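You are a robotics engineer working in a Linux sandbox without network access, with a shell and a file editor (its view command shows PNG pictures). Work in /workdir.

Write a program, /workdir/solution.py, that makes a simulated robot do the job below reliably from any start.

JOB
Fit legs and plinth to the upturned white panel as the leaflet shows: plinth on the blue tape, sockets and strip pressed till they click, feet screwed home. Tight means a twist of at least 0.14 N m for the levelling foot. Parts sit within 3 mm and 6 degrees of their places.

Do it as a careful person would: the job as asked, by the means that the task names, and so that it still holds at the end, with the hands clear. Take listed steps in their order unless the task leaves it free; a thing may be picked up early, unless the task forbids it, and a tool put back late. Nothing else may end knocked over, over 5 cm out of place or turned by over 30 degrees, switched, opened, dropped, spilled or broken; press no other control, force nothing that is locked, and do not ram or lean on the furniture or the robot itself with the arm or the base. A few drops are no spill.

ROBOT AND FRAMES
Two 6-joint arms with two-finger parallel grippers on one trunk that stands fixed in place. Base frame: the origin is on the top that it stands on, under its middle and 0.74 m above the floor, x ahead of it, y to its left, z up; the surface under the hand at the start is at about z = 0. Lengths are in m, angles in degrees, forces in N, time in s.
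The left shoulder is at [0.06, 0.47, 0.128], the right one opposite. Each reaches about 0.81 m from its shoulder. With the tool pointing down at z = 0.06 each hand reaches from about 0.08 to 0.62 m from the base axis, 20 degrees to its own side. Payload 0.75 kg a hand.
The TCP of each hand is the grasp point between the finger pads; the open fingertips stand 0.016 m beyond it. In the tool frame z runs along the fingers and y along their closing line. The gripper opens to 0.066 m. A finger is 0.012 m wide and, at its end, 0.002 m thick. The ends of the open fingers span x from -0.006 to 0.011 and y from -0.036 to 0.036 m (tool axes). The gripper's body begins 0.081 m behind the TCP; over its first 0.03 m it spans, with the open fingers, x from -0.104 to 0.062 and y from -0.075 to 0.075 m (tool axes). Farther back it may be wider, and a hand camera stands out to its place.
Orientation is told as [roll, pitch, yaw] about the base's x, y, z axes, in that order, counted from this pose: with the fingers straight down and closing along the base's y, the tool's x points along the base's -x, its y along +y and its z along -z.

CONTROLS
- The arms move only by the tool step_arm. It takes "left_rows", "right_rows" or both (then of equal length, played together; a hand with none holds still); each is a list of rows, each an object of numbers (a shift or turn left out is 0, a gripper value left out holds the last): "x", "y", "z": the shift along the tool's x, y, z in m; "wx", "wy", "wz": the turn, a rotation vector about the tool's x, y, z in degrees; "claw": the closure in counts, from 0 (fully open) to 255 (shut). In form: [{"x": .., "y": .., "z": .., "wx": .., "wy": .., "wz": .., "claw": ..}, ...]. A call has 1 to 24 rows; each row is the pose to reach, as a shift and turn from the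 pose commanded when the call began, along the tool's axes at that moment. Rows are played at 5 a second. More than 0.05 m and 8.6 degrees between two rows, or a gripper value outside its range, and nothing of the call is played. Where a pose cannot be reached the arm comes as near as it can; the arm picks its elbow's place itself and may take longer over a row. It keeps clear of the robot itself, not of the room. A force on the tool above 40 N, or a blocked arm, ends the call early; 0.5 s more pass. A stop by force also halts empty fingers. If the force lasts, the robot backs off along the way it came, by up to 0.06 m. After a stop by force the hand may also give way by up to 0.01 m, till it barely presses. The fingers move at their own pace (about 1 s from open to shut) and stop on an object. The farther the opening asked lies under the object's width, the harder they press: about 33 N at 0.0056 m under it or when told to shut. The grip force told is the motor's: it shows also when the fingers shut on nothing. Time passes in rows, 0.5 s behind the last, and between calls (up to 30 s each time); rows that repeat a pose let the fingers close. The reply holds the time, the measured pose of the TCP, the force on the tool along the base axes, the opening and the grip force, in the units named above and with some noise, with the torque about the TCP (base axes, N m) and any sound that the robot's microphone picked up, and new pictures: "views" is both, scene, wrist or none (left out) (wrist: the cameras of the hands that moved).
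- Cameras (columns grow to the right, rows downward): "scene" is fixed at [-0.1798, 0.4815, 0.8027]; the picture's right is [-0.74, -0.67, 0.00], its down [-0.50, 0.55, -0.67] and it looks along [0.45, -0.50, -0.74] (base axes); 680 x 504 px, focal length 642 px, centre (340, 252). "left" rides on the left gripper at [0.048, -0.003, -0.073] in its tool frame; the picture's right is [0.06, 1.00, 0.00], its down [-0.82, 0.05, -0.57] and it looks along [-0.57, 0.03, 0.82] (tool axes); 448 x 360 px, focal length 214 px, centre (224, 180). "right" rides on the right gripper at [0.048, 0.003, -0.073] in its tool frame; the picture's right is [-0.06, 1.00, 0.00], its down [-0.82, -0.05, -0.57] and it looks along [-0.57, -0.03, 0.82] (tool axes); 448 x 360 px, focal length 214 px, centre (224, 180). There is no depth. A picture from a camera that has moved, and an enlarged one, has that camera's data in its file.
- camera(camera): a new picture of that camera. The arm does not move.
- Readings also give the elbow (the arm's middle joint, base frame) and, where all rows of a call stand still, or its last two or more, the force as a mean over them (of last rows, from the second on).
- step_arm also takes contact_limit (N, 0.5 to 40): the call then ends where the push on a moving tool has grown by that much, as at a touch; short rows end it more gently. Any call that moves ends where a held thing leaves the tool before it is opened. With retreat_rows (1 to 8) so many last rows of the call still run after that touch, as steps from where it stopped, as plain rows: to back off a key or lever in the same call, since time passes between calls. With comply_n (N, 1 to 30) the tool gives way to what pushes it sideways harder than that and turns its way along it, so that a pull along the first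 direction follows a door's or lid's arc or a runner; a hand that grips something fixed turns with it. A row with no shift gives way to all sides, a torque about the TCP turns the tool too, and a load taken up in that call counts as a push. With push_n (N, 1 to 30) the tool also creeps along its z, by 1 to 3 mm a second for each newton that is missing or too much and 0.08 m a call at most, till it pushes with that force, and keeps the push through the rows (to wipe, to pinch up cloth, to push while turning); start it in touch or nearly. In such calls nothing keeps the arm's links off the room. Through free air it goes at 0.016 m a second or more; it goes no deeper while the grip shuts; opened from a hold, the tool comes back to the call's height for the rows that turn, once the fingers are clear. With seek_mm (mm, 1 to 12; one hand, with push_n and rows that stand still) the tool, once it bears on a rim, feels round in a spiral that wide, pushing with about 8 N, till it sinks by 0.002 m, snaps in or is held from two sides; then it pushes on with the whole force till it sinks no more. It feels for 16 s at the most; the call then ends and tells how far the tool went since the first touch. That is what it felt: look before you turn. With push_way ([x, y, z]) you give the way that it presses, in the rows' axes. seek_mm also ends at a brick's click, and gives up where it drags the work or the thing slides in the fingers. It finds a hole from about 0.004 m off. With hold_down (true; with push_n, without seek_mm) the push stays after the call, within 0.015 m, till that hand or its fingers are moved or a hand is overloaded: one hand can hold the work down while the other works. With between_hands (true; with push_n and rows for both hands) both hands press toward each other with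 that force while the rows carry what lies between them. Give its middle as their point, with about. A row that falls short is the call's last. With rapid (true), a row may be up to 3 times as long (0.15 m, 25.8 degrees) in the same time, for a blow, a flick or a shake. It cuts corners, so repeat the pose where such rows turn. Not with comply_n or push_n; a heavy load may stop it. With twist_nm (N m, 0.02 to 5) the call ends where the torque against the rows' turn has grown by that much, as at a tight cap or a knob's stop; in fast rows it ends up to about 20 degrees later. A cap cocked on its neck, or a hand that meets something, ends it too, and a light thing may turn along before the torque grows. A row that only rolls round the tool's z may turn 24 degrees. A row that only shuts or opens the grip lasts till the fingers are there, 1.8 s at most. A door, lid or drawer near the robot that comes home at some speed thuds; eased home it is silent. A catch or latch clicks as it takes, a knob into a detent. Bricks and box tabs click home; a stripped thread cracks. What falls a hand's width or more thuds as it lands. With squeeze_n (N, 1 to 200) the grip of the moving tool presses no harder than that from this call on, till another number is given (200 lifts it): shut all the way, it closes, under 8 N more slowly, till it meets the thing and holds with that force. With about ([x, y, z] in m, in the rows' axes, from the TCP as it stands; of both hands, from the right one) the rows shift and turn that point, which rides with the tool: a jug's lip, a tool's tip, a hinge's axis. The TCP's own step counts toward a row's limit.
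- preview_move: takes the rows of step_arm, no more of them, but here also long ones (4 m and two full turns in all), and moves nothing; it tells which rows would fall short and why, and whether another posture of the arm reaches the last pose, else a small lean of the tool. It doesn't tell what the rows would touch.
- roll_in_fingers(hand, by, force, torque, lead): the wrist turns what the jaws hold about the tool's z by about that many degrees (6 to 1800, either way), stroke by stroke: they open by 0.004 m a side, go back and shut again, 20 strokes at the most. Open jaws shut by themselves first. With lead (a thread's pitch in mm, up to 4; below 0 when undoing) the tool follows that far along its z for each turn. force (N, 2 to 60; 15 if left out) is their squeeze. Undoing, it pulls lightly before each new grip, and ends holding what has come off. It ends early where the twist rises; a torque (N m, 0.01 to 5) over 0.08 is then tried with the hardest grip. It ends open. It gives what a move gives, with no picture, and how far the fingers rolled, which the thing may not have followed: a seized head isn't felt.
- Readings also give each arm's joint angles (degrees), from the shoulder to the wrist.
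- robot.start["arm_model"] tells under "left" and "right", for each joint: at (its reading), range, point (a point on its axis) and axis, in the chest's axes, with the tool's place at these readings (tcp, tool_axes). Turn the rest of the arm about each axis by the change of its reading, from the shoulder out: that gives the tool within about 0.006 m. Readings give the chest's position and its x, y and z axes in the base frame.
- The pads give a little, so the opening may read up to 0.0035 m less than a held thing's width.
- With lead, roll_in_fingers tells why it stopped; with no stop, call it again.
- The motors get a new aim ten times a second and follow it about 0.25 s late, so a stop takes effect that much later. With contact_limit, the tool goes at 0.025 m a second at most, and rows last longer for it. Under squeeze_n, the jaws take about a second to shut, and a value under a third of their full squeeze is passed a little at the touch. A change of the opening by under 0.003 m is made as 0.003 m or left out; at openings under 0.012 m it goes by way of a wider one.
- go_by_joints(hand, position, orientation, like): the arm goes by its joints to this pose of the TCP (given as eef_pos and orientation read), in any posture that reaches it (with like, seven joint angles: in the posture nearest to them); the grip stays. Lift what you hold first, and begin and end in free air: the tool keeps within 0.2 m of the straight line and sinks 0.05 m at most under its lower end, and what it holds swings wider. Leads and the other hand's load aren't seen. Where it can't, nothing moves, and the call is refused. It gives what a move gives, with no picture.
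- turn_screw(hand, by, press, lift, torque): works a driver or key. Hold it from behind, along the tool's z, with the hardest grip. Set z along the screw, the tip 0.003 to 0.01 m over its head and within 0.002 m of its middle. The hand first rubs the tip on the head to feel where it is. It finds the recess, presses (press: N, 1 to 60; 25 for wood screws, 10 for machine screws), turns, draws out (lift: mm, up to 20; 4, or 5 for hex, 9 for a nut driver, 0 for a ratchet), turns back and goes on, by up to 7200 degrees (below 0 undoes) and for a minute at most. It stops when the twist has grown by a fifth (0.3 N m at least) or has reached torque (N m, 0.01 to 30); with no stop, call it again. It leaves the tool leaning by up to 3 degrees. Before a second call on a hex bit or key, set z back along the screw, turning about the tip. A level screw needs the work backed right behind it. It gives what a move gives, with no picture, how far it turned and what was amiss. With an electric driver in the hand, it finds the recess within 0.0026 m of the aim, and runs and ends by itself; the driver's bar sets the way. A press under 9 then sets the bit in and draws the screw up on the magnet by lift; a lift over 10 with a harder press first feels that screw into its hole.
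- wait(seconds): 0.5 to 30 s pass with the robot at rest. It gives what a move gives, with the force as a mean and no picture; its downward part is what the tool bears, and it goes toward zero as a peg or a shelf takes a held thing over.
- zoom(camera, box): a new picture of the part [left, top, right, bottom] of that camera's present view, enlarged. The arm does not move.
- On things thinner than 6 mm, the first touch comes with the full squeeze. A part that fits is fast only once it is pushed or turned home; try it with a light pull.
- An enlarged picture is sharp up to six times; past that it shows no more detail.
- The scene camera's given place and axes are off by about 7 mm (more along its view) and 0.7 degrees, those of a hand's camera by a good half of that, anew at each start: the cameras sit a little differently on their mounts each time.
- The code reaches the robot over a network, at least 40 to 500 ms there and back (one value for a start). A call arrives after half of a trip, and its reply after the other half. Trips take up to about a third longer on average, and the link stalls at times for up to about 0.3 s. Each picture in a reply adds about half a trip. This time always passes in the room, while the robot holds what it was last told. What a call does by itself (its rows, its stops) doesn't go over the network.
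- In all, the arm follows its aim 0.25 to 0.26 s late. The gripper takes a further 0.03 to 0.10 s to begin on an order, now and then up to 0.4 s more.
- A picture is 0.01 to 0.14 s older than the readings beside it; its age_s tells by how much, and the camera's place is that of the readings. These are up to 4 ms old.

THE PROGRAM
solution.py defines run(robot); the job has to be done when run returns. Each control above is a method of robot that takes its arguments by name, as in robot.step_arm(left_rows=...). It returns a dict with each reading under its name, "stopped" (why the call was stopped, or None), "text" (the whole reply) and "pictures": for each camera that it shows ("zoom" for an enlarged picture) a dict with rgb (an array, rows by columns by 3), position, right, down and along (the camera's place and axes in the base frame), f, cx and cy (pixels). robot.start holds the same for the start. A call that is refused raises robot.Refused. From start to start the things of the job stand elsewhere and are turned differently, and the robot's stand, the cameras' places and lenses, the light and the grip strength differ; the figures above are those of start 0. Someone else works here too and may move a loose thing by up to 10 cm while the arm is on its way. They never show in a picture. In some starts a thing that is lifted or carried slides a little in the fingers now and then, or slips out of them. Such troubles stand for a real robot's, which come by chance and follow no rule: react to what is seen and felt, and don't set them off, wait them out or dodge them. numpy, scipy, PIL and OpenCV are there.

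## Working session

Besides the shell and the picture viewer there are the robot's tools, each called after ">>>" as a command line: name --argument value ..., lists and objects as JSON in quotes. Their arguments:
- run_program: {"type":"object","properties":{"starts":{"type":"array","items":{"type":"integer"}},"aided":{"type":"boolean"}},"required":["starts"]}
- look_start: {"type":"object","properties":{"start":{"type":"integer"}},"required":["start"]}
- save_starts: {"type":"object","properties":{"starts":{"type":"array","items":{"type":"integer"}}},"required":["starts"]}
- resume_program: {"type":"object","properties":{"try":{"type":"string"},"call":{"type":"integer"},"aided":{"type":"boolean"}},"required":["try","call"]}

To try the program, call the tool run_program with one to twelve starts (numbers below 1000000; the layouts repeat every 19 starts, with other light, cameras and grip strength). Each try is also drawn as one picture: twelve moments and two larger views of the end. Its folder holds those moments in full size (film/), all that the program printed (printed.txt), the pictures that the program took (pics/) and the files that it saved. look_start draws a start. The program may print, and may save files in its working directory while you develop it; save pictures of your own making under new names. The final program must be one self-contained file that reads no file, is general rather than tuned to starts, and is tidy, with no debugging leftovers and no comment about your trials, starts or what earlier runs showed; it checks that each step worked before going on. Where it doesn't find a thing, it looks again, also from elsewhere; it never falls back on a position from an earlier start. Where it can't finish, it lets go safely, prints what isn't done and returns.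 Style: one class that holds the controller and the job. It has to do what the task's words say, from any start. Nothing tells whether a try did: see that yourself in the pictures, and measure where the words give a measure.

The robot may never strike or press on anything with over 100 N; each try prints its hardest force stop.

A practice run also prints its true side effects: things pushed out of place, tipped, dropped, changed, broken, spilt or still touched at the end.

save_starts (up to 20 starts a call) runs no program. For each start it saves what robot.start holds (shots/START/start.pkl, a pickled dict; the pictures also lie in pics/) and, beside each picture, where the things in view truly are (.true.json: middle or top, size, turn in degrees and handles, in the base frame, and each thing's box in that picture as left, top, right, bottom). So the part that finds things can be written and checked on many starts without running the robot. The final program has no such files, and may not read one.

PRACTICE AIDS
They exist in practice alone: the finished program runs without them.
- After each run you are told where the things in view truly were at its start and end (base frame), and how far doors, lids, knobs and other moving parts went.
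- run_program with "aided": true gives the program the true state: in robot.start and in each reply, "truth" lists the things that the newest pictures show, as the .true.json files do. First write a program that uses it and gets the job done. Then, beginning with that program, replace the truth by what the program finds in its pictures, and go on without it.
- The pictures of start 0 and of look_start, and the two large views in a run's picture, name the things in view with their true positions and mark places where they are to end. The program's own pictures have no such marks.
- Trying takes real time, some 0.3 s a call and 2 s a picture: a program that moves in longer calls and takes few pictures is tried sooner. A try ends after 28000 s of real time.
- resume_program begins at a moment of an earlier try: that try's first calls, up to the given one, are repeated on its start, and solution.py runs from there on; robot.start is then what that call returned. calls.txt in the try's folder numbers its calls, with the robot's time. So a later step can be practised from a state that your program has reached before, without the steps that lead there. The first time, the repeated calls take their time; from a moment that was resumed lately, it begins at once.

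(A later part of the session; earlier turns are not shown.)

```bash
cd /workdir; cat src/f_5fit.py
```

```text
    # ------------------------------------------------------------ fitting

    def filling(self, slot):
        """The part that sits in a slot, if any."""
        return next((part for part in self.parts if part.slot is slot), None)

    def assembly(self):
        """The panel with the sockets fitted so far, as one solid."""
        return union([(PANEL, np.eye(4))] + [(SOCKET, slot.place) for slot in SOCKETS if self.filling(slot)])

    def shift_panel(self, T):
        """Takes over where the panel lies on the table, with everything on it."""
        flat = lifted(upright(T), PANEL_TOP - T[2, 3])
        for part in self.parts:
            if part.slot:
                part.T = flat @ inv(self.panel) @ part.T
        self.panel = flat

    def check_panel(self, view, sigma, reaches):
        """Measures where the panel has slid to."""
        others = [(part.kind, part.T) for part in self.parts if not (part.slot and part.kind is SOCKET)]
        found = fit([view], self.assembly(), self.panel, sigma, reaches, others)
        self.note("panel", support=found.support, n=found.seen, off=diff(self.panel, found.T)) #DEV
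        view.items = getattr(view, "items", []) + [(self.assembly(), found.T)] #DEV
        if found.seen > 40 and found.support < 0.38:
            raise RuntimeError("the panel is not where it was")
        self.shift_panel(found.T)

    def sight(self, move, sigma, reaches):
        """Measures the held part, the panel and the host in one picture; returns where the part is to end."""
        view, slot = self.look(move.arm), move.slot
        if move.arm.load:
            self.check_grasp(move.arm, view)
        self.check_panel(view, sigma, reaches)
        base = self.panel
        if slot.host:
            host = self.filling(slot.host)
            found = best_fit([view], host.kind, host.T, slot.host.slack, (2, 1.2, 0.8), self.neighbours(host), 4)
            if found.seen > 12 and found.support > 0.4:
                host.T = found.T
            base = host.T @ inv(slot.host.place)
            view.items.append((host.kind, found.T)) #DEV
            self.note("hostraw", off=diff(self.panel @ slot.host.place, found.T)) #DEV
            self.note("host", support=found.support, n=found.seen, off=diff(self.panel @ lifted(slot.place, slot.depth), base @ lifted(slot.place, slot.depth))) #DEV
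        return lifted(upright(base @ lifted(slot.place, slot.depth)), -slot.depth) @ move.turn

    def approach(self, move, grasp):
        """Takes a hand over the slot and sights it, from beside it if a part there hides what it goes on."""
        arm, slot = move.arm, move.slot
        over, across = lifted(move.target, slot.rise) @ grasp, self.panel[:3, 1]
        across = across * np.sign(across @ (arm.shoulder - over[:3, 3]))
        asides = (30, -30, 15, -15, 0) if PLINTHS[0] is slot or PLINTHS[0] is slot.host else (0,)
        self.make_way_for(arm)
        self.travel(arm, *(pose(aside * MM * across) @ over for aside in asides),
                    opening=None if arm.load else FULL_OPENING, above=max(0.02, 0.062 + slot.depth - slot.rise))
        return self.sight(move, spread((3, 3, 0.5), (0.1, 0.1, 1)), (6, 4, 2.5, 1.5, 1))

    def height(self, arm, target):
        """How far the held part is above where it is to end."""
        return self.held(arm)[2, 3] - target[2, 3]

    def dips(self, arm, mouth):
        """Whether the held part sinks into a mouth.

        The grille tips in the fingers on a rim rather than stop, so it has to follow without any push.
        """
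        def lag(depth):
            self.sink(arm, self.height(arm, mouth) + depth * MM)
            self.rep("sunk", arm, mouth) #DEV
            return self.height(arm, mouth) / MM + depth

        if arm.load.kind is GRILLE:
            return all(lag(depth) < 2 and arm.force[2] < 5 for depth in (4, 10))
        return any(depth - lag(depth) > 3 for depth in (4, 7))

    def enter(self, move, target):
        """Starts the held part into its place; if it meets a rim, looks again and tries beside it."""
        arm, slot = move.arm, move.slot
        self.glide(arm, lifted(target, slot.depth + 5 * MM) @ arm.grasp, pace=8 * MM)
        for trial, shift in enumerate(TRIALS):
            if trial or slot.host is not PLINTHS[0]:
                target = self.sight(move, spread(0.7, 0.15), (2, 1.5, 1))
            mouth = lifted(target, slot.depth) @ pose(1.4 * slot.play * np.r_[shift, 0])
            self.align(arm, mouth @ arm.grasp, inv(arm.grasp)[:3, 3], 0.2 + 0.25 * slot.play / MM,
                       slot.kind.lever, True)
            self.rep("hover", arm, target) #DEV
            if self.dips(arm, mouth):
                return lifted(mouth, -slot.depth)
            self.sink(arm, self.height(arm, mouth) - 5 * MM)
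        raise RuntimeError("the %s does not go in" % slot.kind.name)

    def hang(self, move, target):
        """Lowers the plinth outside the collars, leans it on their tongues, and starts its runners on them."""
        arm = move.arm

        def at(along, inward, height):
            return target @ pose(np.array([along, inward, height]) * MM) @ arm.grasp

        self.glide(arm, at(0, -3, move.slot.rise / MM), pace=8 * MM)
        for along, inward in ((0, 1.5), (0, 3), (3, 2), (-3, 2)):
            self.glide(arm, at(along, -3, 54), pace=8 * MM)
            self.align(arm, at(along, -3, 54), PINCH, 0.8, PLINTH.lever)
            for way in ((-3, 32), (inward, 31), (inward, 10)):
                self.glide(arm, at(along, *way), pace=4 * MM)
                self.rep("hang", arm, target) #DEV
            if self.height(arm, target) < 16 * MM:
                return target
            self.glide(arm, at(along, -3, 32), pace=6 * MM)
        self.glide(arm, at(0, -3, move.slot.rise / MM), pace=8 * MM)
        raise RuntimeError("the plinth does not go on the collars")

    def bear_down(self, arm, q, force):
        """Aims at joint angles, with the deflections added that make the fingers push straight down."""
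        J = jacobian(arm, q + arm.offset)
        rise = J[2] + np.cross(J[3:].T, tool_at(arm, q)[:3, :3] @ PINCH)[:, 2]
        return self.play(arm, np.linspace(arm.aim, q - friction(arm, q)[0] - force * rise / STIFFNESS, 4)[1:])

    def click(self, arm):
        """Presses ever harder till a click is heard; returns whether one was."""
        q = arm.q
        for force in range(12, 38, 5):
            stop = self.bear_down(arm, q, force)
            self.rep("press %d" % force, arm, arm.load.T) #DEV
            if self.clicked or stop:
                break
        self.bear_down(arm, arm.q, 0)
        return self.clicked

    def turning_move(self, foot):
        """The most upright grasp on a foot, at the start of the longest stroke that the wrist is free to roll."""
        head, heights = foot.T[:3, 3] + 10 * MM * UP, self.maps(foot)[2]
        upper = (HAND + HAND_SLIDE * FULL_OPENING)[HAND[:, 2] < -20 * MM]
        arms = sorted(self.arms.values(), key=lambda arm: np.linalg.norm(head - arm.shoulder))
        for lean, arm, span in product(range(0, 19, 3), arms, (144, 72, 40)):
            heading = np.arctan2(*(head - arm.shoulder)[1::-1]) / DEG
            tool = backed(tool_pose(head, heading, lean), 9 * MM)
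            for middle in sorted(range(-120, 121, 10), key=abs) if lean * span < 700 else ():
                tools = tool @ pose(R=rot(2, (middle + np.linspace(-span, span, 15) / 2) * DEG))
                q = joints_for(arm, np.array([tools, backed(tools, 40 * MM)]))
                if (strain(arm, q) < 1.5).all() and headroom(heights, apply(tools, upper)).min() > 0:
                    return Record(arm=arm, part=foot, grasp=inv(foot.T) @ tools[0], width=FOOT.widths[0],
                                  stroke=span * DEG)
        raise RuntimeError("there is no room to turn a foot")

    def roll(self, arm, angle, pace, opening, **options):
        """Sets the fingers, and then turns the last joint alone to an angle, by pace degrees a row."""
        angles = np.linspace(arm.aim[5], angle, int(abs(angle - arm.aim[5]) / (pace * DEG)) + 2)
        self.play(arm, [np.r_[arm.aim[:5], a] for a in np.r_[angles[0], angles]], opening, **options)

    def tighten(self, arm, end):
        """Bears on a foot, so that the panel stays, and turns it on in small steps.

        The twist shows in how far the wrist lags. Returns whether the foot got tight before the stroke's end.
        """
        self.open_to(arm, 0, squeeze_n=200)
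        self.bear_down(arm, arm.q, 15)
        twists, tight = np.zeros(1), False
        while arm.q[5] < end and arm.width > FOOT.widths[0] - 4 * MM and not tight:
            self.play(arm, [np.r_[arm.aim[:5], arm.q[5] + 1.6 * TWIST / STIFFNESS[5]]] * 2)
            twists = np.r_[twists, (arm.aim - arm.q)[5] * STIFFNESS[5]]
            tight = twists[-2:].mean() > TWIST or (twists > 0.75 * TWIST).sum() > 10
            self.note("tighten", q=float(arm.q[5] / DEG), twist=twists[-1], M=self.reply[arm.name + "_torque"][2], F=arm.force, width=arm.width) #DEV
        self.bear_down(arm, arm.q, 0)
        return tight

    def screw(self, foot, slot):
        """Runs a foot down in a grip so light that it would slip at the seat, and then tightens it."""
        move = self.turning_move(foot)
        self.note("turning", arm=move.arm.name, stroke=move.stroke / DEG, lean=float(np.arccos(-(foot.T @ move.grasp)[2, 2].clip(-1, 1)) / DEG)) #DEV
        self.reach_for(move)
        arm, tight = move.arm, False
        start, running = arm.aim[5], FREE_TURNS * 2 * np.pi
        foot.T = lifted(foot.T, (self.panel @ slot.place - foot.T)[2, 3])
        for _ in range(int((FREE_TURNS + 1.2) * 2 * np.pi / move.stroke) + 1):
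            turn = min(running, move.stroke)
            self.roll(arm, start + turn, 15, 0, squeeze_n=8)
            self.note("turned", left=(running - turn) / DEG, lag=float((arm.aim - arm.q)[5] / DEG), F=arm.force, width=arm.width, at=(self.tool(arm) - foot.T @ move.grasp)[:3, 3] * 1000) #DEV
            if abs(arm.width - move.width) > 4 * MM:
                break
            running -= turn
            tight = running == 0 and self.tighten(arm, start + move.stroke)
            if tight:
                break
            self.roll(arm, start, 22, move.width + PLAY)
            self.align(arm, lifted(foot.T, PITCH * running / (2 * np.pi)) @ move.grasp, 9 * MM * UP, 1.8)
        self.release(arm, move.width)
        if not tight:
            raise RuntimeError("a foot does not get tight")
        self.inspect(arm, foot, slot)

    def inspect(self, arm, part, slot):
        """Looks whether a part that was let go sits in its slot."""
        part.slot, view = slot, self.look(arm)
        self.check_panel(view, spread((2, 2, 0.5), (0.1, 0.1, 0.7)), (4, 2.5, 1.5, 1))
        found = best_fit([view], part.kind, part.T, 4 * slot.slack, (3, 2, 1.2, 0.8), self.neighbours(part), 4)
        view.items.append((part.kind, found.T)) #DEV
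        self.note("sits", support=found.support, n=found.seen, off=diff(self.panel @ slot.place, found.T)) #DEV
        part.T, offset = found.T, inv(self.panel @ slot.place) @ found.T
        astray = np.linalg.norm(offset[:3, 3] / [5, 5, 2.8]) > MM or offset[2, 2] < np.cos(5 * DEG)
        if not slot.clicks and found.seen > 20 and (astray or found.support < 0.35):
            part.slot = None
            raise RuntimeError("the %s does not sit in its place" % part.kind.name)

    def install(self, move):
        """Fits the held part to its slot and lets go; a foot is only stood in its leg."""
        arm, part, slot = move.arm, move.part, move.slot
        target = self.approach(move, arm.grasp)
        self.clicked = False
        target = self.hang(move, target) if part.kind is PLINTH else self.enter(move, target)
        if part.kind is FOOT:
            self.sink(arm, self.height(arm, target) - THREAD)
            part.T = lifted(target, THREAD)
            self.release(arm, arm.grip)
            return
        self.glide(arm, lifted(target, -2 * MM) @ arm.grasp, pace=5 * MM)
        self.rep("down", arm, target) #DEV
        part.T = target #DEV
        if self.height(arm, target) > 9 * MM:
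            self.glide(arm, lifted(target, slot.rise) @ arm.grasp, pace=6 * MM)
            raise RuntimeError("the %s sticks on its way in" % part.kind.name)
        home = self.click(arm) if slot.clicks else self.height(arm, target) < 2.5 * MM
        part.T = target @ inv(move.turn) if home else self.held(arm)
        self.release(arm, arm.grip)
        if not home:
            raise RuntimeError("the %s does not go home" % part.kind.name)
        self.inspect(arm, part, slot)
```

```bash
cd /workdir; cat src/a_geo.py src/b_parts.py
```

```text
"""Builds the legged unit floor: sockets, legs, collars, feet, plinth, grille and strip.

Every part is a small solid model whose edges are fitted to the hand cameras' pictures.
Poses are 4 x 4 matrices in metres; the models are drawn in millimetres.
"""
from itertools import combinations, islice, product
from types import SimpleNamespace as Record

import cv2
import numpy as np
from scipy.optimize import least_squares
from scipy.spatial import ConvexHull
from scipy.spatial.transform import Rotation

MM = 1e-3
DEG = np.pi / 180
UP = np.array([0.0, 0.0, 1.0])


# ---------------------------------------------------------------- poses

def rot(axis, angle):
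    """Rotation matrices about the coordinate axis 0, 1 or 2."""
    angle = np.asarray(angle, float)
    i, j = (axis + 1) % 3, (axis + 2) % 3
    R = np.zeros(angle.shape + (3, 3))
    R[..., axis, axis] = 1
    R[..., i, i] = R[..., j, j] = np.cos(angle)
    R[..., j, i], R[..., i, j] = np.sin(angle), -np.sin(angle)
    return R


def pose(position=(0, 0, 0), R=np.eye(3)):
    position = np.asarray(position, float)
    T = np.zeros(np.broadcast_shapes(position.shape[:-1], R.shape[:-2]) + (4, 4))
    T[..., :3, :3], T[..., :3, 3], T[..., 3, 3] = R, position, 1
    return T


def inv(T):
    R = np.swapaxes(T[..., :3, :3], -1, -2)
    return pose(-(R @ T[..., :3, 3:])[..., 0], R)


def apply(T, points):
    return points @ np.swapaxes(T[..., :3, :3], -1, -2) + T[..., None, :3, 3]


def bump(T, step):
    """T moved by a shift and a rotation vector in its own axes."""
    return T @ pose(step[:3], Rotation.from_rotvec(step[3:]).as_matrix())


def diff(A, B):
    """The step that bumps A into B."""
    D = inv(A) @ B
    return np.r_[D[:3, 3], Rotation.from_matrix(D[:3, :3]).as_rotvec()]


def lifted(T, height):
    return pose(height * UP) @ T


def backed(T, distance):
    """A tool pose drawn back along its fingers."""
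    return T @ pose(-distance * UP)


def upright(T):
    """T with only its turn about the vertical kept."""
    return pose(T[:3, 3], rot(2, np.arctan2(T[1, 0], T[0, 0])))


def spread(shift, turn):
    """Standard deviations of a pose, from millimetres and degrees."""
    return np.r_[np.ones(3) * shift * MM, np.ones(3) * turn * DEG]


def moved_spread(T, sigma):
    """The covariance in a frame, from standard deviations in another that lies at T in it."""
    R = T[:3, :3]
    lever = np.block([[R, np.cross(T[:3, 3], R.T).T], [0 * R, R]]) * sigma
    return lever @ lever.T


def unit(v):
    return v / np.maximum(np.linalg.norm(v, axis=-1, keepdims=True), 1e-12)


# ---------------------------------------------------------------- solids

def box(xs, ys, zs):
    return np.array(list(product(xs, ys, zs)), float)


def lathe(profile, centre=(0, 0), sides=16):
    """A round block from (radius, height) pairs."""
    angles = np.arange(sides) * 2 * np.pi / sides
    return np.array([(centre[0] + r * np.cos(a), centre[1] + r * np.sin(a), z)
                     for a in angles for r, z in profile])


def frame(profile):
    """The four mitred walls of a square tube, from (half width, height) pairs."""
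    wall = np.array([(side * r, r, z) for r, z in profile for side in (-1, 1)], float)
    return [wall @ rot(2, k * np.pi / 2) for k in range(4)]


def stroke(a, b, step, normal=UP, depth=0.0, smooth=False, rounding=0.0):
    """Edge samples from a to b: point, tangent, outward normal, depth under the skin, smooth, radius."""
    a, b = np.array(a, float), np.array(b, float)
    count = min(int(np.ceil(np.linalg.norm(b - a) / step)), 40)
    return [np.r_[(a + (b - a) * (i + 0.5) / count) * MM, unit(b - a), normal, depth * MM, smooth, rounding * MM]
            for i in range(count)]


def circle(centre, radius, z, depth=0.0, sides=12):
    corners = lathe([(radius / np.cos(np.pi / sides), z)], centre, sides)
    return [sample for a, b in zip(corners, np.roll(corners, 1, axis=0))
            for sample in stroke(a, b, 99, depth=depth)]


def solid(blocks, marks=(), step=2.5, rounding=0.0):
    """A union of convex blocks, with the edges of its surface and the marks drawn on it.

    rounding is the radius of the square outer edges, for all blocks or for each.
    """
    hulls = [ConvexHull(block) for block in blocks]
    planes = [np.unique(hull.equations.round(6), axis=0) * [1, 1, 1, MM] for hull in hulls]
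    edges = []
    for hull, radius in zip(hulls, np.broadcast_to(rounding, len(hulls))):
        for i, j in ((i, j) for i, row in enumerate(hull.neighbors) for j in row if i < j):
            first, second = hull.equations[[i, j], :3]
            if first @ second < 0.999:
                a, b = hull.points[np.intersect1d(hull.simplices[i], hull.simplices[j])]
                outer = abs(first @ second) < 0.1 and (first + second)[:2] @ (a + b)[:2] > 0
                edges += stroke(a, b, step, unit(first + second), 0, first @ second > 0.85, radius * outer)
    edges = np.array(edges)
    across = np.cross(edges[:, 3:6], edges[:, 6:9])
    buried = 0
    for angle in (np.arange(32) + 0.37) * np.pi / 16:
        probes = edges[:, :3] + 0.2 * MM * (np.cos(angle) * edges[:, 6:9] + np.sin(angle) * across)
        buried = buried + np.any([(probes @ P[:, :3].T + P[:, 3]).max(1) < 0 for P in planes], 0)
    edges = edges[(buried != 16) & (buried != 32)]
    edges = edges[np.unique(edges[:, :3].round(4), axis=0, return_index=True)[1]]
    corners = np.vstack(blocks) * MM
    return Record(blocks=[block * MM for block in blocks], planes=planes, corners=corners,
                  edges=np.vstack([edges, *marks]), middle=(corners.min(0) + corners.max(0)) / 2,
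                  radius=np.linalg.norm(np.ptp(corners, axis=0)) / 2)


def union(placed):
    """One solid from pairs of a solid and its pose."""
    edges = [np.c_[apply(T, shape.edges[:, :3]), shape.edges[:, 3:6] @ T[:3, :3].T,
                   shape.edges[:, 6:9] @ T[:3, :3].T, shape.edges[:, 9:]] for shape, T in placed]
    return Record(edges=np.vstack(edges), planes=[P @ inv(T) for shape, T in placed for P in shape.planes])


def hidden(shape, T, eye, points, margin=0.0):
    """Which points the shape at pose T hides from the eye."""
    to_shape = inv(T)
    eye = apply(to_shape, eye[None])[0]
    rays = apply(to_shape, points) - eye
    result = np.zeros(len(points), bool)
    for P in shape.planes:
        slope = rays @ P[:, :3].T
        cut = (margin - P[:, :3] @ eye - P[:, 3]) / np.where(slope == 0, 1e-12, slope)
        result |= np.where(slope < 0, cut, 0).max(1) < np.where(slope >= 0, cut, 1).min(1).clip(max=1)
    return result


def top_height(shape, T, spots, margin=0.0):
    """Height of the shape's upper side over spots (x, y); -inf beside it."""
    top = np.full(spots.shape[:-1], -np.inf)
    for P in shape.planes:
        P = P @ inv(T)
        rise = np.where(np.abs(P[:, 2]) < 1e-6, 1e-6, P[:, 2])
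        z = (margin - P[:, 3] - spots @ P[:, :2].T) / rise
        high, low = z[..., rise > 0].min(-1), z[..., rise < 0].max(-1)
        top = np.maximum(top, np.where(high >= low, high, -np.inf))
    return top


# ---------------------------------------------------------------- the parts and the hand

PANEL_TOP, TRAY_TOP = 18 * MM, 22 * MM
CORNERS = [(x, y) for y in (-70, 70) for x in (-90, 90)]


def panel_shape():
    """Origin on the middle of the top; the tape runs along x at -y."""
    holes = [circle((x + dx, y), 5, 0) for x, y in CORNERS for dx in (-16, 16)]
    return solid([box((-132, 132), (-120, 120), (-18, 0))],
                 holes + [stroke((-125, -101.1, 0), (125, -101.1, 0), 8)], step=7, rounding=0.5)


def socket_shape():
    pegs = [lathe([(3.3, -10), (4.6, -8.5), (4.6, 0)], (x, 0), 12) for x in (-16, 16)]
    walls = frame([(17.9, 7), (17.9, 28), (13.9, 28), (12.4, 26.4), (12.4, 7)])
    return solid([box((-26.9, 26.9), (-18.9, 18.9), (0, 7))] + walls + pegs, rounding=1.7)


def leg_shape():
    return solid([box((-11.9, 11.9), (-11.9, 11.9), (0, 75))],
                 [circle((0, 0), 7.75, 75), circle((0, 0), 6.3, 73.5, depth=1.5)], rounding=1.3)


def collar_shape():
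    """The tongue points to -y."""
    head = np.vstack([box((-10, 10), (-31, -28), (0, 14)), box((-6.5, 6.5), (-31, -28), (18,))])
    return solid(frame(list(product((12.5, 17.9), (0, 18)))) + [box((-4, 4), (-28, -17.9), (0, 15)), head],
                 rounding=[2] * 4 + [0.5] * 2)


def foot_shape():
    """Origin under the head, where the stem begins."""
    return solid([lathe([(19.5, 0), (20.9, 1.5), (20.9, 12.5), (19.5, 14)], sides=24),
                  lathe([(4.8, -16), (6, -14.5), (6, 0)], sides=12)], step=3)


def plinth_shape():
    """The runners are on the +y face."""
    blocks = [box((-132, 132), (-8, 8), (0, 42))]
    for end in (-1, 1):
        blocks.append(box((50 * end, 132 * end), (-8, 8), (42, 88)))
        for side in (-1, 1):
            outer, inner, lip = (90 * end + side * r for r in (14, 11, 5))
            blocks += [box((outer, inner), (8, 15.5), (22, 58)), box((inner, lip), (12.8, 15.5), (25, 55))]
    return solid(blocks, step=4, rounding=0.6)


def grille_shape():
    flanges = [box((45, 56), (8.6, 10.6), (0, 36)) * (end, side, 1)
               for end in (-1, 1) for side in (-1, 1)]
    return solid([box((-49.2, 49.2), (-8.6, 8.6), (0, 45))] + flanges, step=3, rounding=0.45)


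def strip_shape():
    """A channel that opens downward, with a fin on its back."""
    walls = [box((-132, 132), (8.5 * side, 10.4 * side), (0, 7)) for side in (-1, 1)]
    return solid(walls + [box((-132, 132), (-10.4, 10.4), (7, 10.3)),
                          box((-132, 132), (-1.4, 1.4), (10.3, 14.5))], step=1.5, rounding=0.3)


def kind_of_part(name, shape, tone, count, order, tilts, sunk=None, dark=None):
    """Adds to a shape how it looks, how many there are, its symmetry and how it can lie.

    tilts are (axis, degrees) of the ways it lies on a flat top; sunk is how deep (mm) it
    stands upright in the tray's holes; dark are black spots (mm) that tell which way round it is.
    """
    turns = [rot(axis, angle * DEG) for axis, angle in tilts]
    shape.rests = [pose(-np.r_[R[:2] @ shape.middle, (shape.corners @ R[2]).min()], R) for R in turns]
    if sunk is not None:
        shape.rests.append(lifted(shape.rests[0], -sunk * MM))
    shape.name, shape.tone, shape.count, shape.dark = name, tone, count, dark
    shape.lever = 0.002 if order > 4 else 0.7 * shape.corners[:, 0].max()
    shape.symmetries = pose(R=rot(2, np.arange(order) * 2 * np.pi / order))
    return shape


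def make_part(kind, T, merit=0.0):
    """A thing in the room; slot tells where it sits on the panel once it is fitted."""
    return Record(kind=kind, T=T, merit=merit, slot=None)


def finger_blocks(width):
    """The wedge and the heel of each finger, in tool axes, at an opening in metres."""
    wedge = np.vstack([box((-1.7, 8.3), (0, 1), (16,)), box((-25, 21), (6.7, 26.5), (-45,))])
    heel = box((-28, 31), (7, 30), (-58, -48))
    return [(block + (0, width / MM / 2, 0)) * (1, side, 1) * MM
            for block in (wedge, heel) for side in (-1, 1)]


def finger_outline(width):
    """The fingers' edges that the hand camera sees against the background."""
    y = width / MM / 2 - 0.2
    lines = [((-1.7, y, 16), (-16.9, y + 4.4, -24)), ((8.3, y + 0.9, 16), (14.6, y + 13.5, -14)),
             ((-1.7, y, 16), (8.3, y, 16))]
    edges = [stroke(*(np.array(line) * (1, side, 1)), 2, normal) for side in (-1, 1)
             for line, normal in zip(lines, ((0, -side, 0), (1, 0, 0), (0, -side, 0)))]
    return Record(edges=np.vstack(edges), planes=[])


PANEL = panel_shape()
RIM = np.array([(x * (132 + d), y * (110 + d) + 9, 0) for d in (-40, -6, 6) for t in np.linspace(-0.95, 0.95, 10)
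                for x, y in ((t, 1), (t, -1), (1, t), (-1, t))]) * MM
RIM_WHITE = np.repeat([0.5, 1, -1], len(RIM) // 3)
SOCKET = kind_of_part("socket", socket_shape(), "black", 4, 2,
                      [(0, 0), (0, 33), (0, 93), (0, 180), (1, 52), (1, 114)], sunk=10)
LEG = kind_of_part("leg", leg_shape(), "grey", 4, 4, [(0, 0), (0, 90), (0, 180)], dark=75 * UP[None])
COLLAR = kind_of_part("collar", collar_shape(), "red", 2, 1,
                      [(0, 0), (0, 180), (0, -90), (1, 90), (1, -90)])
FOOT = kind_of_part("foot", foot_shape(), "black", 4, 24, [(0, 0), (0, 46), (0, 90), (0, 180)], sunk=16)
PLINTH = kind_of_part("plinth", plinth_shape(), "green", 1, 1, [(0, 0), (0, 90), (0, -90), (0, 180)],
                      dark=box((-100, -80, 80, 100), (14,), (32, 48)))
GRILLE = kind_of_part("grille", grille_shape(), "grey", 1, 2, [(0, 0), (0, 90), (0, 180)])
STRIP = kind_of_part("strip", strip_shape(), "grey", 1, 2, [(0, 0), (0, 90), (0, 144)], sunk=-11.5)
KINDS = (PLINTH, STRIP, GRILLE, COLLAR, LEG, SOCKET, FOOT)


def make_slots(kind, places, depth, play, slack, hosts=(None,) * 4, clicks=False, rise=0):
    """Where parts of a kind end on the panel.

    depth is how far (mm) they travel from the first touch, play how far off (mm) they may be
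    then, slack how loosely they sit at the end, and a host the slot of the part that they go on.
    They come straight down from at least rise (mm).
    """
    return [Record(kind=kind, place=pose(np.array(place) * MM), depth=depth * MM, play=play * MM,
                   slack=np.diag(slack ** 2), host=host, clicks=clicks, rise=max(rise, depth + 12) * MM)
            for place, host in zip(places, hosts)]


SOCKETS = make_slots(SOCKET, [(x, y, 0) for x, y in CORNERS], 10, 1.5, spread(0.3, 0.3), clicks=True)
LEGS = make_slots(LEG, [(x, y, 8) for x, y in CORNERS], 20, 1.5, spread(0.3, 0.8))
COLLARS = make_slots(COLLAR, [(x, y, 28) for x, y in CORNERS[:2]], 55, 0.6, spread(0.5, 1), LEGS)
FEET = make_slots(FOOT, [(x, y, 83) for x, y in CORNERS], 16, 1.5, spread(0.7, 0.8), LEGS)
PLINTHS = make_slots(PLINTH, [(0, -110, 0)], 46, 2, spread((0.7, 0.7, 0.3), (0.8, 0.1, 0.4)), rise=102)
GRILLES = make_slots(GRILLE, [(0, -110, 42)], 46, 0.6, spread(0.8, 0.6), PLINTHS)
STRIPS = make_slots(STRIP, [(0, -110, 81)], 7, 0.6, spread(0.8, 0.4), PLINTHS, clicks=True)
THREAD, PITCH, FREE_TURNS, TWIST = 9 * MM, 3 * MM, 2.96, 0.3
TRIALS = [(0, 0), (0, 0), (0, 1), (0, -1), (1, 0), (-1, 0), (1, 1), (-1, -1), (-1, 1), (1, -1), (0, 2), (0, -2)]
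STEPS = (SOCKETS, LEGS, COLLARS, FEET, PLINTHS, GRILLES, STRIPS)
```

```bash
cd /workdir; cat src/d_arm.py src/d_hand.py src/e_class.py src/f_0move.py
```

```text
# ---------------------------------------------------------------- arms

JOINTS = [0, 1, 3, 4, 5, 6]
FLIP = np.diag([-1.0, 1.0, -1.0])
FLANGE = rot(1, np.pi / 2)
STIFFNESS = np.array([43, 250, 227, 10, 37, 13])


def make_arm(start, name):
    """Link lengths of an arm from its given model; the left arm's joints are mirrored."""
    model = start["arm_model"][name]
    points, at = np.array(model["point"]), np.radians(model["at"])
    mirror, upper = model["axis"][0][2], points[3] - points[1]
    return Record(
        name=name, side=np.sign(points[1, 1]), signs=np.array([mirror, 1, 1, mirror, 1, mirror]),
        shoulder=points[1] + start["chest position"][2] * UP, upper=np.linalg.norm(upper),
        bend=np.arctan2(upper @ rot(2, mirror * at[0])[:, 0], upper[2]) - at[1],
        fore=np.linalg.norm(points[5] - points[3]), hand=np.linalg.norm(model["tcp"] - points[5]),
        limits=np.radians(model["range"])[JOINTS], offset=np.zeros(6), base=np.eye(4),
        errors=np.zeros(18), lead=np.zeros((2, 6)), aim=None, load=None, grasp=None)


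def forward(arm, q):
    """Tool poses for joint angles."""
    q = np.moveaxis(np.asarray(q), -1, 0)
    waist = rot(2, q[0])
    forearm = waist @ rot(1, q[1] + q[2] - np.pi / 2)
    R = forearm @ rot(0, q[3]) @ rot(1, q[4]) @ rot(0, q[5]) @ FLANGE
    return pose(arm.shoulder + arm.upper * (waist @ rot(1, q[1] + arm.bend))[..., 2]
                + arm.fore * forearm[..., 0] + arm.hand * R[..., 2], R)


def inverse(arm, T):
    """Joint angles, elbow up, for tool poses; NaN where they are out of reach."""
    wrist = T[..., :3, 3] - arm.hand * T[..., :3, 2] - arm.shoulder
    reach = np.linalg.norm(wrist, axis=-1)
    cosine = (reach ** 2 - arm.upper ** 2 - arm.fore ** 2) / (2 * arm.upper * arm.fore)
    elbow = np.arccos(np.where(np.abs(cosine) <= 1, cosine, np.nan))
    q1, q3 = np.arctan2(wrist[..., 1], wrist[..., 0]), elbow + arm.bend
    q2 = (np.arccos(wrist[..., 2] / reach) - arm.bend
          - np.arctan2(arm.fore * np.sin(elbow), arm.upper + arm.fore * np.cos(elbow)))
    forearm = rot(2, q1) @ rot(1, q2 + q3 - np.pi / 2)
    W = np.swapaxes(forearm, -1, -2) @ T[..., :3, :3] @ FLANGE.T
    return np.stack([q1, q2, q3, np.arctan2(W[..., 1, 0], -W[..., 2, 0]),
                     np.arccos(np.clip(W[..., 0, 0], -1, 1)),
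                     np.arctan2(W[..., 0, 1], W[..., 0, 2])], -1)


def tool_at(arm, q):
    """Where the tool truly is at these joint readings."""
    return arm.base @ forward(arm, q + arm.offset)


def joints_for(arm, T):
    """The joint readings at which the tool is truly at T."""
    return inverse(arm, inv(arm.base) @ T) - arm.offset


def jacobian(arm, q):
    """Tool shift and turn, in base axes, for each radian of each joint."""
    T, nudged = forward(arm, q), forward(arm, q + 1e-5 * np.eye(6))
    turns = Rotation.from_matrix(nudged[:, :3, :3] @ T[:3, :3].T).as_rotvec()
    return np.c_[nudged[:, :3, 3] - T[:3, 3], turns].T / 1e-5


def friction(arm, q):
    """How far each joint hangs past its aim, and the half width of its dead band."""
    out = np.linalg.norm(forward(arm, q)[..., :2, 3] - arm.shoulder[:2], axis=-1)[..., None]
    sag = np.array([0, 0, 0.3, 0, 0.03, 0]) + out * [0, 2.8, 0, 0, 0, 0]
    band = np.array([0.18, 0.45, 0.4, 0.2, 0.33, 0.1]) + out * [0, 1.4, 0, 0, 0, 0]
    return sag * DEG, band * DEG


def tool_pose(position, yaw=0.0, pitch=0.0, roll=0.0):
    """A downward tool whose camera looks toward yaw, leaned forward and sideways (degrees)."""
    return pose(position, rot(2, yaw * DEG) @ rot(1, -pitch * DEG) @ rot(0, roll * DEG) @ FLIP)


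def rest_pose(arm):
    return tool_pose((0.26, 0.47 * arm.side, 0.27))


SURVEY = [(0.17, 0.30, 0.27, 0, 0, 0), (0.35, 0.30, 0.27, 0, 0, 0), (0.34, 0.42, 0.28, -90, 0, 0),
          (0.33, 0.27, 0.28, -90, 0, 0), (0.30, 0.08, 0.24, -90, 0, 0), (0.28, 0.04, 0.22, 0, 0, 0),
          (0.29, 0.06, 0.16, -40, 20, 0), (0.30, 0.02, 0.17, 20, -10, -25), (0.36, 0.08, 0.17, 90, 0, 0),
          (0.34, 0.06, 0.17, 180, 0, 20), (0.24, 0.20, 0.24, 170, 0, 0), (0.33, 0.26, 0.28, 90, 0, 0),
          (0.34, 0.39, 0.30, 90, 0, 0)]


# ---------------------------------------------------------------- grasps and clearance

FULL_OPENING = 66 * MM
PLAY, LIFT = 12 * MM, 30 * MM
DETOUR_COST, PATIENCE = 5, 12
PINCH = np.array([3.3, 0, 9]) * MM
MAP_LOW, MAP_CELL, MAP_SHAPE = np.array([-0.3, -0.9]), 2 * MM, (600, 900)
MARGINS = (1.2, 6, 12, 22)


def skin(block, step):
    """Points on a convex block's surface, about step apart."""
    hull, points = ConvexHull(block), []
    for corners in hull.points[hull.simplices]:
        n = int(np.ptp(corners, axis=0).max() / step) + 1
        points += [np.array([i, j, n - i - j]) @ corners / n for i in range(n + 1) for j in range(n + 1 - i)]
    points = np.array(points)
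    return np.vstack([block, points[np.unique(np.rint(points / step), axis=0, return_index=True)[1]]])


def hand_points():
    """The shut hand's surface in tool axes, and which way each point goes as it opens."""
    tip = np.vstack([box((-1.7, 8.3), (0, 1.5), (16,)), box((-9.5, 12.5), (2, 10), (-4,))])
    fingers = np.vstack([skin(tip * MM, 5 * MM)] + [skin(block, 14 * MM) for block in finger_blocks(0)[1::2]])
    body = [box((-22, 22), (-40, 40), (-78, -56)), box((-24, 24), (-78, 78), (-95, -72)),
            box((40, 66), (-22, 22), (-110, -75)), box((-113, -24), (-30, 30), (-135, -105))]
    body = np.vstack([skin(block * MM, 18 * MM) for block in body])
    return (np.vstack([fingers, fingers * [1, -1, 1], body]),
            np.repeat([0.5, -0.5, 0], [len(fingers), len(fingers), len(body)])[:, None] * [0, 1, 0])


HAND, HAND_SLIDE = hand_points()


def add_grasps(kind, holds, pinch=PINCH):
    """Tool poses in the part's frame, all round each hold: (pinch point, closing axis, width, cost)."""
    grasps = []
    for point, axis, width, cost in holds:
        for side, angle in product((1, -1), np.arange(0, 360, 7.5)):
            closing = side * unit(np.array(axis, float))
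            across = np.array([1.0, 0, 0]) if axis[2] else np.cross(closing, -UP)
            R = np.c_[across, closing, np.cross(across, closing)] @ rot(1, angle * DEG)
            T = pose(np.array(point) * MM, R) @ pose(-pinch)
            points = apply(T, HAND + HAND_SLIDE * (width + 8) * MM)
            if all((points @ P[:, :3].T + P[:, 3]).max(1).min() > 1.5 * MM for P in kind.planes):
                grasps.append((T, width * MM, cost))
    kind.grasps, kind.widths, kind.grasp_costs = (np.array(column) for column in zip(*grasps))
    kind.skin = skin(kind.corners, 12 * MM)


X, Y = (1, 0, 0), (0, 1, 0)
add_grasps(SOCKET, [((0, 0, 18), X, 36, 0), ((0, 0, 18), Y, 36, 0.5)])
add_grasps(LEG, [((0, 0, z), axis, 24, cost) for axis in (X, Y) for z, cost in ((60, 0), (38, 1.5), (15, 1))])
add_grasps(COLLAR, [((0, 0, 11), X, 36, 0)])
add_grasps(FOOT, [((0, 0, 11), rot(2, yaw * DEG)[0], 42, 0) for yaw in range(0, 180, 30)], 9 * MM * UP)
add_grasps(PLINTH, [((0, 0, 26), Y, 16, 0)] + [((x, 0, 72), Y, 16, 6) for x in (-62, 62)])
add_grasps(GRILLE, [((0, 0, 36), Y, 17, 0), ((0, 0, 9), Y, 17, 2)])
add_grasps(STRIP, [((0, 0, 9), Y, 21, 0)])


def height_maps(things):
    """The room's height over each cell, grown by each of the margins."""
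    heights = np.zeros(MAP_SHAPE, np.float32)
    for thing in things:
        corners = (apply(thing.T, thing.kind.corners)[:, :2] - MAP_LOW) / MAP_CELL
        low, high = np.clip([corners.min(0), corners.max(0) + 2], 0, MAP_SHAPE).astype(int)
        patch = np.s_[low[0]:high[0], low[1]:high[1]]
        spots = np.moveaxis(np.mgrid[patch], 0, -1) * MAP_CELL + MAP_LOW
        heights[patch] = np.maximum(heights[patch], top_height(thing.kind, thing.T, spots))
    sizes = [2 * int(np.ceil(margin * MM / MAP_CELL)) + 1 for margin in MARGINS]
    return np.array([cv2.dilate(heights, cv2.getStructuringElement(cv2.MORPH_ELLIPSE, (size, size)))
                     + margin * MM for size, margin in zip(sizes, MARGINS)])


def headroom(heights, points):
    """How far points lie above a height map."""
    i, j = np.moveaxis(np.rint((points[..., :2] - MAP_LOW) / MAP_CELL).astype(int), -1, 0)
    return points[..., 2] - heights[i.clip(0, MAP_SHAPE[0] - 1), j.clip(0, MAP_SHAPE[1] - 1)]


def strain(arm, q, margin=4):
    """A cost for postures near a limit or near full stretch; inf within the margin (degrees) of them."""
    room = np.minimum(q - arm.limits[:, 0], arm.limits[:, 1] - q).min(-1) / DEG
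    bent = (q[..., 2] - arm.bend) / DEG
    cost = (0.3 * (q[..., 5] / np.pi) ** 2 + 0.3 * (q[..., 3] / (45 * DEG)) ** 2
            + np.maximum(0, 1 - room / 15) + 2 * np.maximum(0, 1 - bent / 35) ** 2)
    return np.where((room > margin) & (bent > 3 * margin), cost, np.inf)


def grasp_costs(arm, kind, poses, lift, maps):
    """How awkward each grasp is on a part at each pose, from which it has to rise by lift."""
    tools = poses[:, None] @ kind.grasps
    lean = np.arccos(np.clip(-tools[..., 2, 2], -1, 1)) / DEG
    costs = np.full(lean.shape, np.inf)
    i, j = np.nonzero(lean < 56)
    tools = tools[i, j]
    cost = (lean[i, j] / 22) ** 2 + (tools[:, 2, 1] / 0.3) ** 2 + np.max(
        [strain(arm, joints_for(arm, T)) for T in (tools, lifted(tools, lift), backed(tools, 40 * MM))], 0)
    for k in np.array_split(np.flatnonzero(np.isfinite(cost)), len(i) // 2000 + 1):
        points = apply(tools[k], HAND + HAND_SLIDE * (kind.widths[j[k]] + PLAY)[:, None, None])
        upper = points[:, HAND[:, 2] < -20 * MM]
        blocked = (headroom(maps[0], points).min(1) < 0) | (headroom(maps[1], upper).min(1) < 0)
        tight = (1.0 * (headroom(maps[2], upper).min(1) < 0) + 0.4 * (headroom(maps[3], upper).min(1) < 0)
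                 + 0.7 * (headroom(maps[1], points).min(1) < -6 * MM))
        costs[i[k], j[k]] = np.where(blocked, np.inf, cost[k] + tight)
    return costs + kind.grasp_costs / 2


class Assembler:
    """The controller of both arms, and the job."""

    def __init__(self, robot):
        self.robot, self.troubles = robot, (RuntimeError, ValueError, robot.Refused)
        self.arms = {name: make_arm(robot.start, name) for name in ("left", "right")}
        self.read(robot.start)
        for name, arm in self.arms.items():
            picture = robot.start["pictures"][name]
            axes = Rotation.from_matrix(np.c_[picture["right"], picture["down"], picture["along"]])
            camera = pose(picture["position"], axes.as_matrix())
            arm.given_mount = arm.mount = inv(forward(arm, arm.q)) @ camera
        self.panel, self.furniture, self.parts, self.bare_spots = None, [], [], None
        self.reply, self.clicked, self.unsure, self.surveys, self.setbacks = robot.start, False, True, 0, 0

    def read(self, reply):
        """Takes each arm's joint angles from a reply, sharpened by its tool pose."""
        weights = np.array([8, 8, 8, 1, 1, 1.0])
        for name, arm in self.arms.items():
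            q = np.radians(reply[name + "_joint angles"])[JOINTS] * arm.signs
            turn = Rotation.from_euler("xyz", reply[name + "_orientation"], degrees=True)
            T, J = forward(arm, q), jacobian(arm, q) * weights[:, None]
            miss = np.r_[reply[name + "_eef_pos"] - T[:3, 3],
                         Rotation.from_matrix(turn.as_matrix() @ FLIP @ T[:3, :3].T).as_rotvec()]
            arm.q = q + np.linalg.solve(J.T @ J + np.eye(6), J.T @ (weights * miss))
            arm.width, arm.force = reply[name + "_grip_width"], np.array(reply[name + "_contact_force"])

    def call(self, control, **arguments):
        """Uses a control, and returns why it was stopped, if it was."""
        self.reply = getattr(self.robot, control)(**arguments)
        if "left_eef_pos" in self.reply:
            self.read(self.reply)
        self.clicked |= any(sound in line for line in self.reply["text"].splitlines()
                            if line.startswith("heard") for sound in ("snap", "click"))
        return self.reply.get("stopped")

    # ------------------------------------------------------------ moving

    def jump(self, arm, q):
        """Goes to joint angles outright, after which the pose that rows count from is known."""
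        arm.aim = q - friction(arm, q)[0]
        T = forward(arm, arm.aim)
        angles = Rotation.from_matrix(T[:3, :3] @ FLIP).as_euler("xyz", degrees=True)
        self.call("go_by_joints", hand=arm.name, position=T[:3, 3].tolist(), orientation=angles.tolist(),
                  like=np.insert(arm.aim * arm.signs / DEG, 2, 0).tolist())

    def play(self, arm, aims, opening=None, **options):
        """Plays joint aims as rows, halving the steps that are too long for one."""
        claw = {} if opening is None else {"claw": 255 * float(np.clip(1 - opening / FULL_OPENING, 0, 1))}
        aims = list(aims)
        while aims:
            start, last, rows = forward(arm, arm.aim), np.zeros(6), []
            while aims and len(rows) < 24 and np.linalg.norm(last[3:]) < 150:
                row = (diff(start, forward(arm, aims[0])) / [1, 1, 1, DEG, DEG, DEG]).round(7)
                turn = 8.4 if row[:5].any() or last[:5].any() else 23
                if np.linalg.norm((row - last)[:3]) > 0.048 or np.linalg.norm((row - last)[3:]) > turn:
                    aims.insert(0, (arm.aim + aims[0]) / 2)
                else:
                    arm.aim, last = aims.pop(0), row
                    rows.append(dict(zip(("x", "y", "z", "wx", "wy", "wz"), row.tolist()), **claw))
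            stop = self.call("step_arm", **{arm.name + "_rows": rows}, **options)
            short = "out of reach" in self.reply["text"]
            if stop or short:
                self.jump(arm, arm.q)
            if short:
                raise RuntimeError("the %s arm falls short of a pose" % arm.name)
            if arm.load and arm.width < arm.grip - 4 * MM:
                self.forget(arm.load)
                part, arm.load = arm.load, None
                raise RuntimeError("the %s slipped out of the fingers" % part.kind.name)
            if stop:
                return stop
        return None

    def follow(self, arm, path, opening=None, **options):
        """Moves through joint angles, leading each joint by its friction, and then lets it rest."""
        path = np.array(path)
        sag, band = friction(arm, path)
        lead = band * np.clip(np.diff(np.vstack([arm.q, path]), axis=0) * len(path) / (0.2 * DEG), -1, 1)
        aims = path - sag + lead
        return self.play(arm, [*aims, aims[-1], aims[-1] - lead[-1]], opening, **options)

    def tool(self, arm):
        return tool_at(arm, arm.q)

    def glide(self, arm, goal, opening=None, pace=12 * MM, **options):
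        """Moves the tool in a straight line, slowing toward its end."""
        start = self.tool(arm)
        step = diff(start, goal)
        count = int(max(np.linalg.norm(step[:3]) / pace, np.linalg.norm(step[3:]) / (6 * DEG)) * 1.5) + 1
        shares = 1 - np.linspace(1, 0, count + 1)[1:] ** 1.5
        path = joints_for(arm, np.array([bump(start, share * step) for share in shares]))
        if not np.isfinite(path).all() or np.abs(np.diff(np.vstack([arm.q, path]), axis=0)).max() > 1:
            raise RuntimeError("a pose is out of the %s arm's reach" % arm.name)
        return self.follow(arm, path, opening, **options)

    def align(self, arm, goal, point, tolerance, reach=0.02, sinking=False):
        """Nudges the tool till a point on it, and things within reach of that, are on their goal.

        Every joint that moves scatters a little while the others stick, so as few as possible move.
        If sinking, the point is kept a little above its goal, and the shoulder's turn that follows is reckoned in.
        """
        weights = np.array([1, 1, 1 if sinking else 0.5, 0.04, 0.04, reach])
        free = [1] if sinking else []
        choices = [list(joints) for n in range(1, 5)
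                   for joints in combinations(sorted(set(range(6)) - set(free)), n)]
        for attempt in range(9):
            now = self.tool(arm) @ pose(point)
            error = weights * np.kron(np.eye(2), now[:3, :3]).dot(diff(now, goal @ pose(point)))
            J = jacobian(arm, arm.q + arm.offset)
            J[:3] += np.cross(J[3:].T, now[:3, :3] @ point).T
            J *= weights[:, None]

            def outcome(joints):
                turns = np.linalg.lstsq(J[:, joints + free], error, rcond=None)[0]
                left = ((error - J[:, joints + free] @ turns) ** 2).sum()
                return left + ((J[:, joints] * 0.05 * DEG) ** 2).sum(), joints, turns[:len(joints)]

            miss = np.sqrt(outcome([])[0])
            if miss < (tolerance * (1 + 0.1 * attempt) + 2.5 * (attempt == 8)) * MM:
                return miss
            if attempt < 8:
                _, joints, turns = min(map(outcome, choices), key=lambda result: result[0])
                gap = J[2, joints] @ turns - error[2]
                if sinking and gap < 2 * MM:
                    self.sink(arm, gap - 4 * MM)
                self.nudge(arm, joints, turns)
                if sinking and gap > 16 * MM:
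                    self.sink(arm, gap - 10 * MM)
        raise RuntimeError("the %s hand does not get to its place" % arm.name)

    def nudge(self, arm, joints, turns):
        """Turns some joints a little, and learns from that how far they must be led."""
        start, (sag, band), way = arm.q, friction(arm, arm.q), (turns > 0).astype(int)
        rest = start - sag
        rest[joints] += turns
        push = rest.copy()
        push[joints] += np.sign(turns) * (band[joints] + arm.lead[way, joints])
        self.play(arm, [push, push, rest])
        gone = (arm.q - start)[joints] * np.sign(turns)
        change = np.clip(0.4 * (np.abs(turns) - gone), -0.1 * DEG, 0.1 * DEG) + 0.04 * DEG * (gone < 0.03 * DEG)
        arm.lead[way, joints] = np.clip(arm.lead[way, joints] + change, -0.8 * DEG, 0.8 * DEG)

    def sink(self, arm, distance):
        """Lowers the tool by the shoulder alone, on an arc from which it cannot stray."""
        start, (sag, band), shoulder = arm.q, friction(arm, arm.q), np.eye(6)[1]
        turn = -distance / jacobian(arm, start)[2, 1]
        aims = [start - sag + shoulder * (np.sign(turn) * (band + 0.2 * DEG) + share * turn)
                for share in np.r_[np.linspace(0, 1, 2 + int(min(abs(distance) / (2 * MM), 5))), 1, 1]]
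        return self.play(arm, aims + [start - sag + shoulder * turn])

    def route(self, arm, goal, heights):
        """Joint angles along a way that clears a height map: up, across, and down again."""
        if arm.load:
            points = np.vstack([HAND + HAND_SLIDE * arm.width, apply(inv(arm.grasp), arm.load.kind.skin)])
        else:
            points = HAND + HAND_SLIDE * FULL_OPENING

        def line(a, b):
            step = diff(forward(arm, a), forward(arm, b))
            count = max(np.linalg.norm(step[:3]) / 0.01, np.abs(b - a).max() / (2 * DEG))
            return np.linspace(a, b, int(count) + 2)

        def clear(a, b):
            return headroom(heights, apply(tool_at(arm, line(a, b)), points)).min() > 0

        def rises(q):
            swung = [q - np.eye(6)[1] * angle * DEG for angle in (0, 2, 4, 7, 10, 14, 19, 25)]
            straight = [joints_for(arm, lifted(tool_at(arm, q), height)) for height in (0.03, 0.06, 0.09, 0.13)]
            return [up for up in swung + [up for up in straight if np.isfinite(strain(arm, up))] if clear(up, up)]

        def length(way):
            return sum(np.abs((b - a) * [2, 4, 2, 1, 1, 0.7]).max() for a, b in zip(way, way[1:]))

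        rng = np.random.default_rng(0)
        vias = [joints_for(arm, tool_pose(rng.uniform((0.15, -0.4, 0.18), (0.4, 0.4, 0.33)),
                                          rng.uniform(-180, 180))) for _ in range(80)]
        vias = [q for q in vias if np.isfinite(strain(arm, q))]
        ends = list(product(rises(arm.q), rises(goal)))
        ways = sorted(([arm.q, a, b, goal] for a, b in ends), key=length)
        ways += sorted(([arm.q, a, via, b, goal] for a, b in ends[::3] for via in vias), key=length)[:300]
        for way in ways:
            if all(clear(a, b) for a, b in zip(way[1:-2], way[2:-1])):
                fine = np.vstack([line(a, b)[1:] for a, b in zip(way, way[1:]) if (a != b).any()])
                return [*fine[3:-4:4], *fine[-4::2][:2], goal]
        return None

    def travel(self, arm, *goals, opening=None, above=0.0):
        """Takes a hand to the first tool pose that it has a clear way to, or above it by the shoulder's swing.

        Where it can, it keeps higher than any part stands, since one may have been moved.
        """
        maps = self.maps(arm.load)
        targets = [q - np.eye(6)[1] * above / abs(jacobian(arm, q)[2, 1])
                   for q in joints_for(arm, np.array(goals)) if np.isfinite(strain(arm, q, 1))]
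        paths = (self.route(arm, target, heights)
                 for target, heights in product(targets, (np.maximum(maps[3], 0.115), maps[3], maps[2])))
        path = next(filter(None, paths), None)
        if not path:
            raise RuntimeError("the %s arm has no clear way" % arm.name)
        if self.follow(arm, path, opening):
            raise RuntimeError("the %s arm was stopped on its way" % arm.name)

    def park(self, arm):
        """Takes a hand out of the other's way, high over its own side."""
        if not self.furniture:
            self.jump(arm, inverse(arm, rest_pose(arm)))
        elif np.linalg.norm(diff(self.tool(arm), rest_pose(arm))[:3]) > 0.03:
            self.travel(arm, rest_pose(arm))

    def make_way_for(self, arm):
        self.park(next(other for other in self.arms.values() if other is not arm))

    def maps(self, without=None):
        things = self.furniture + [part for part in self.parts if part is not without]
        return height_maps(things + [make_part(PANEL, self.panel)])
```

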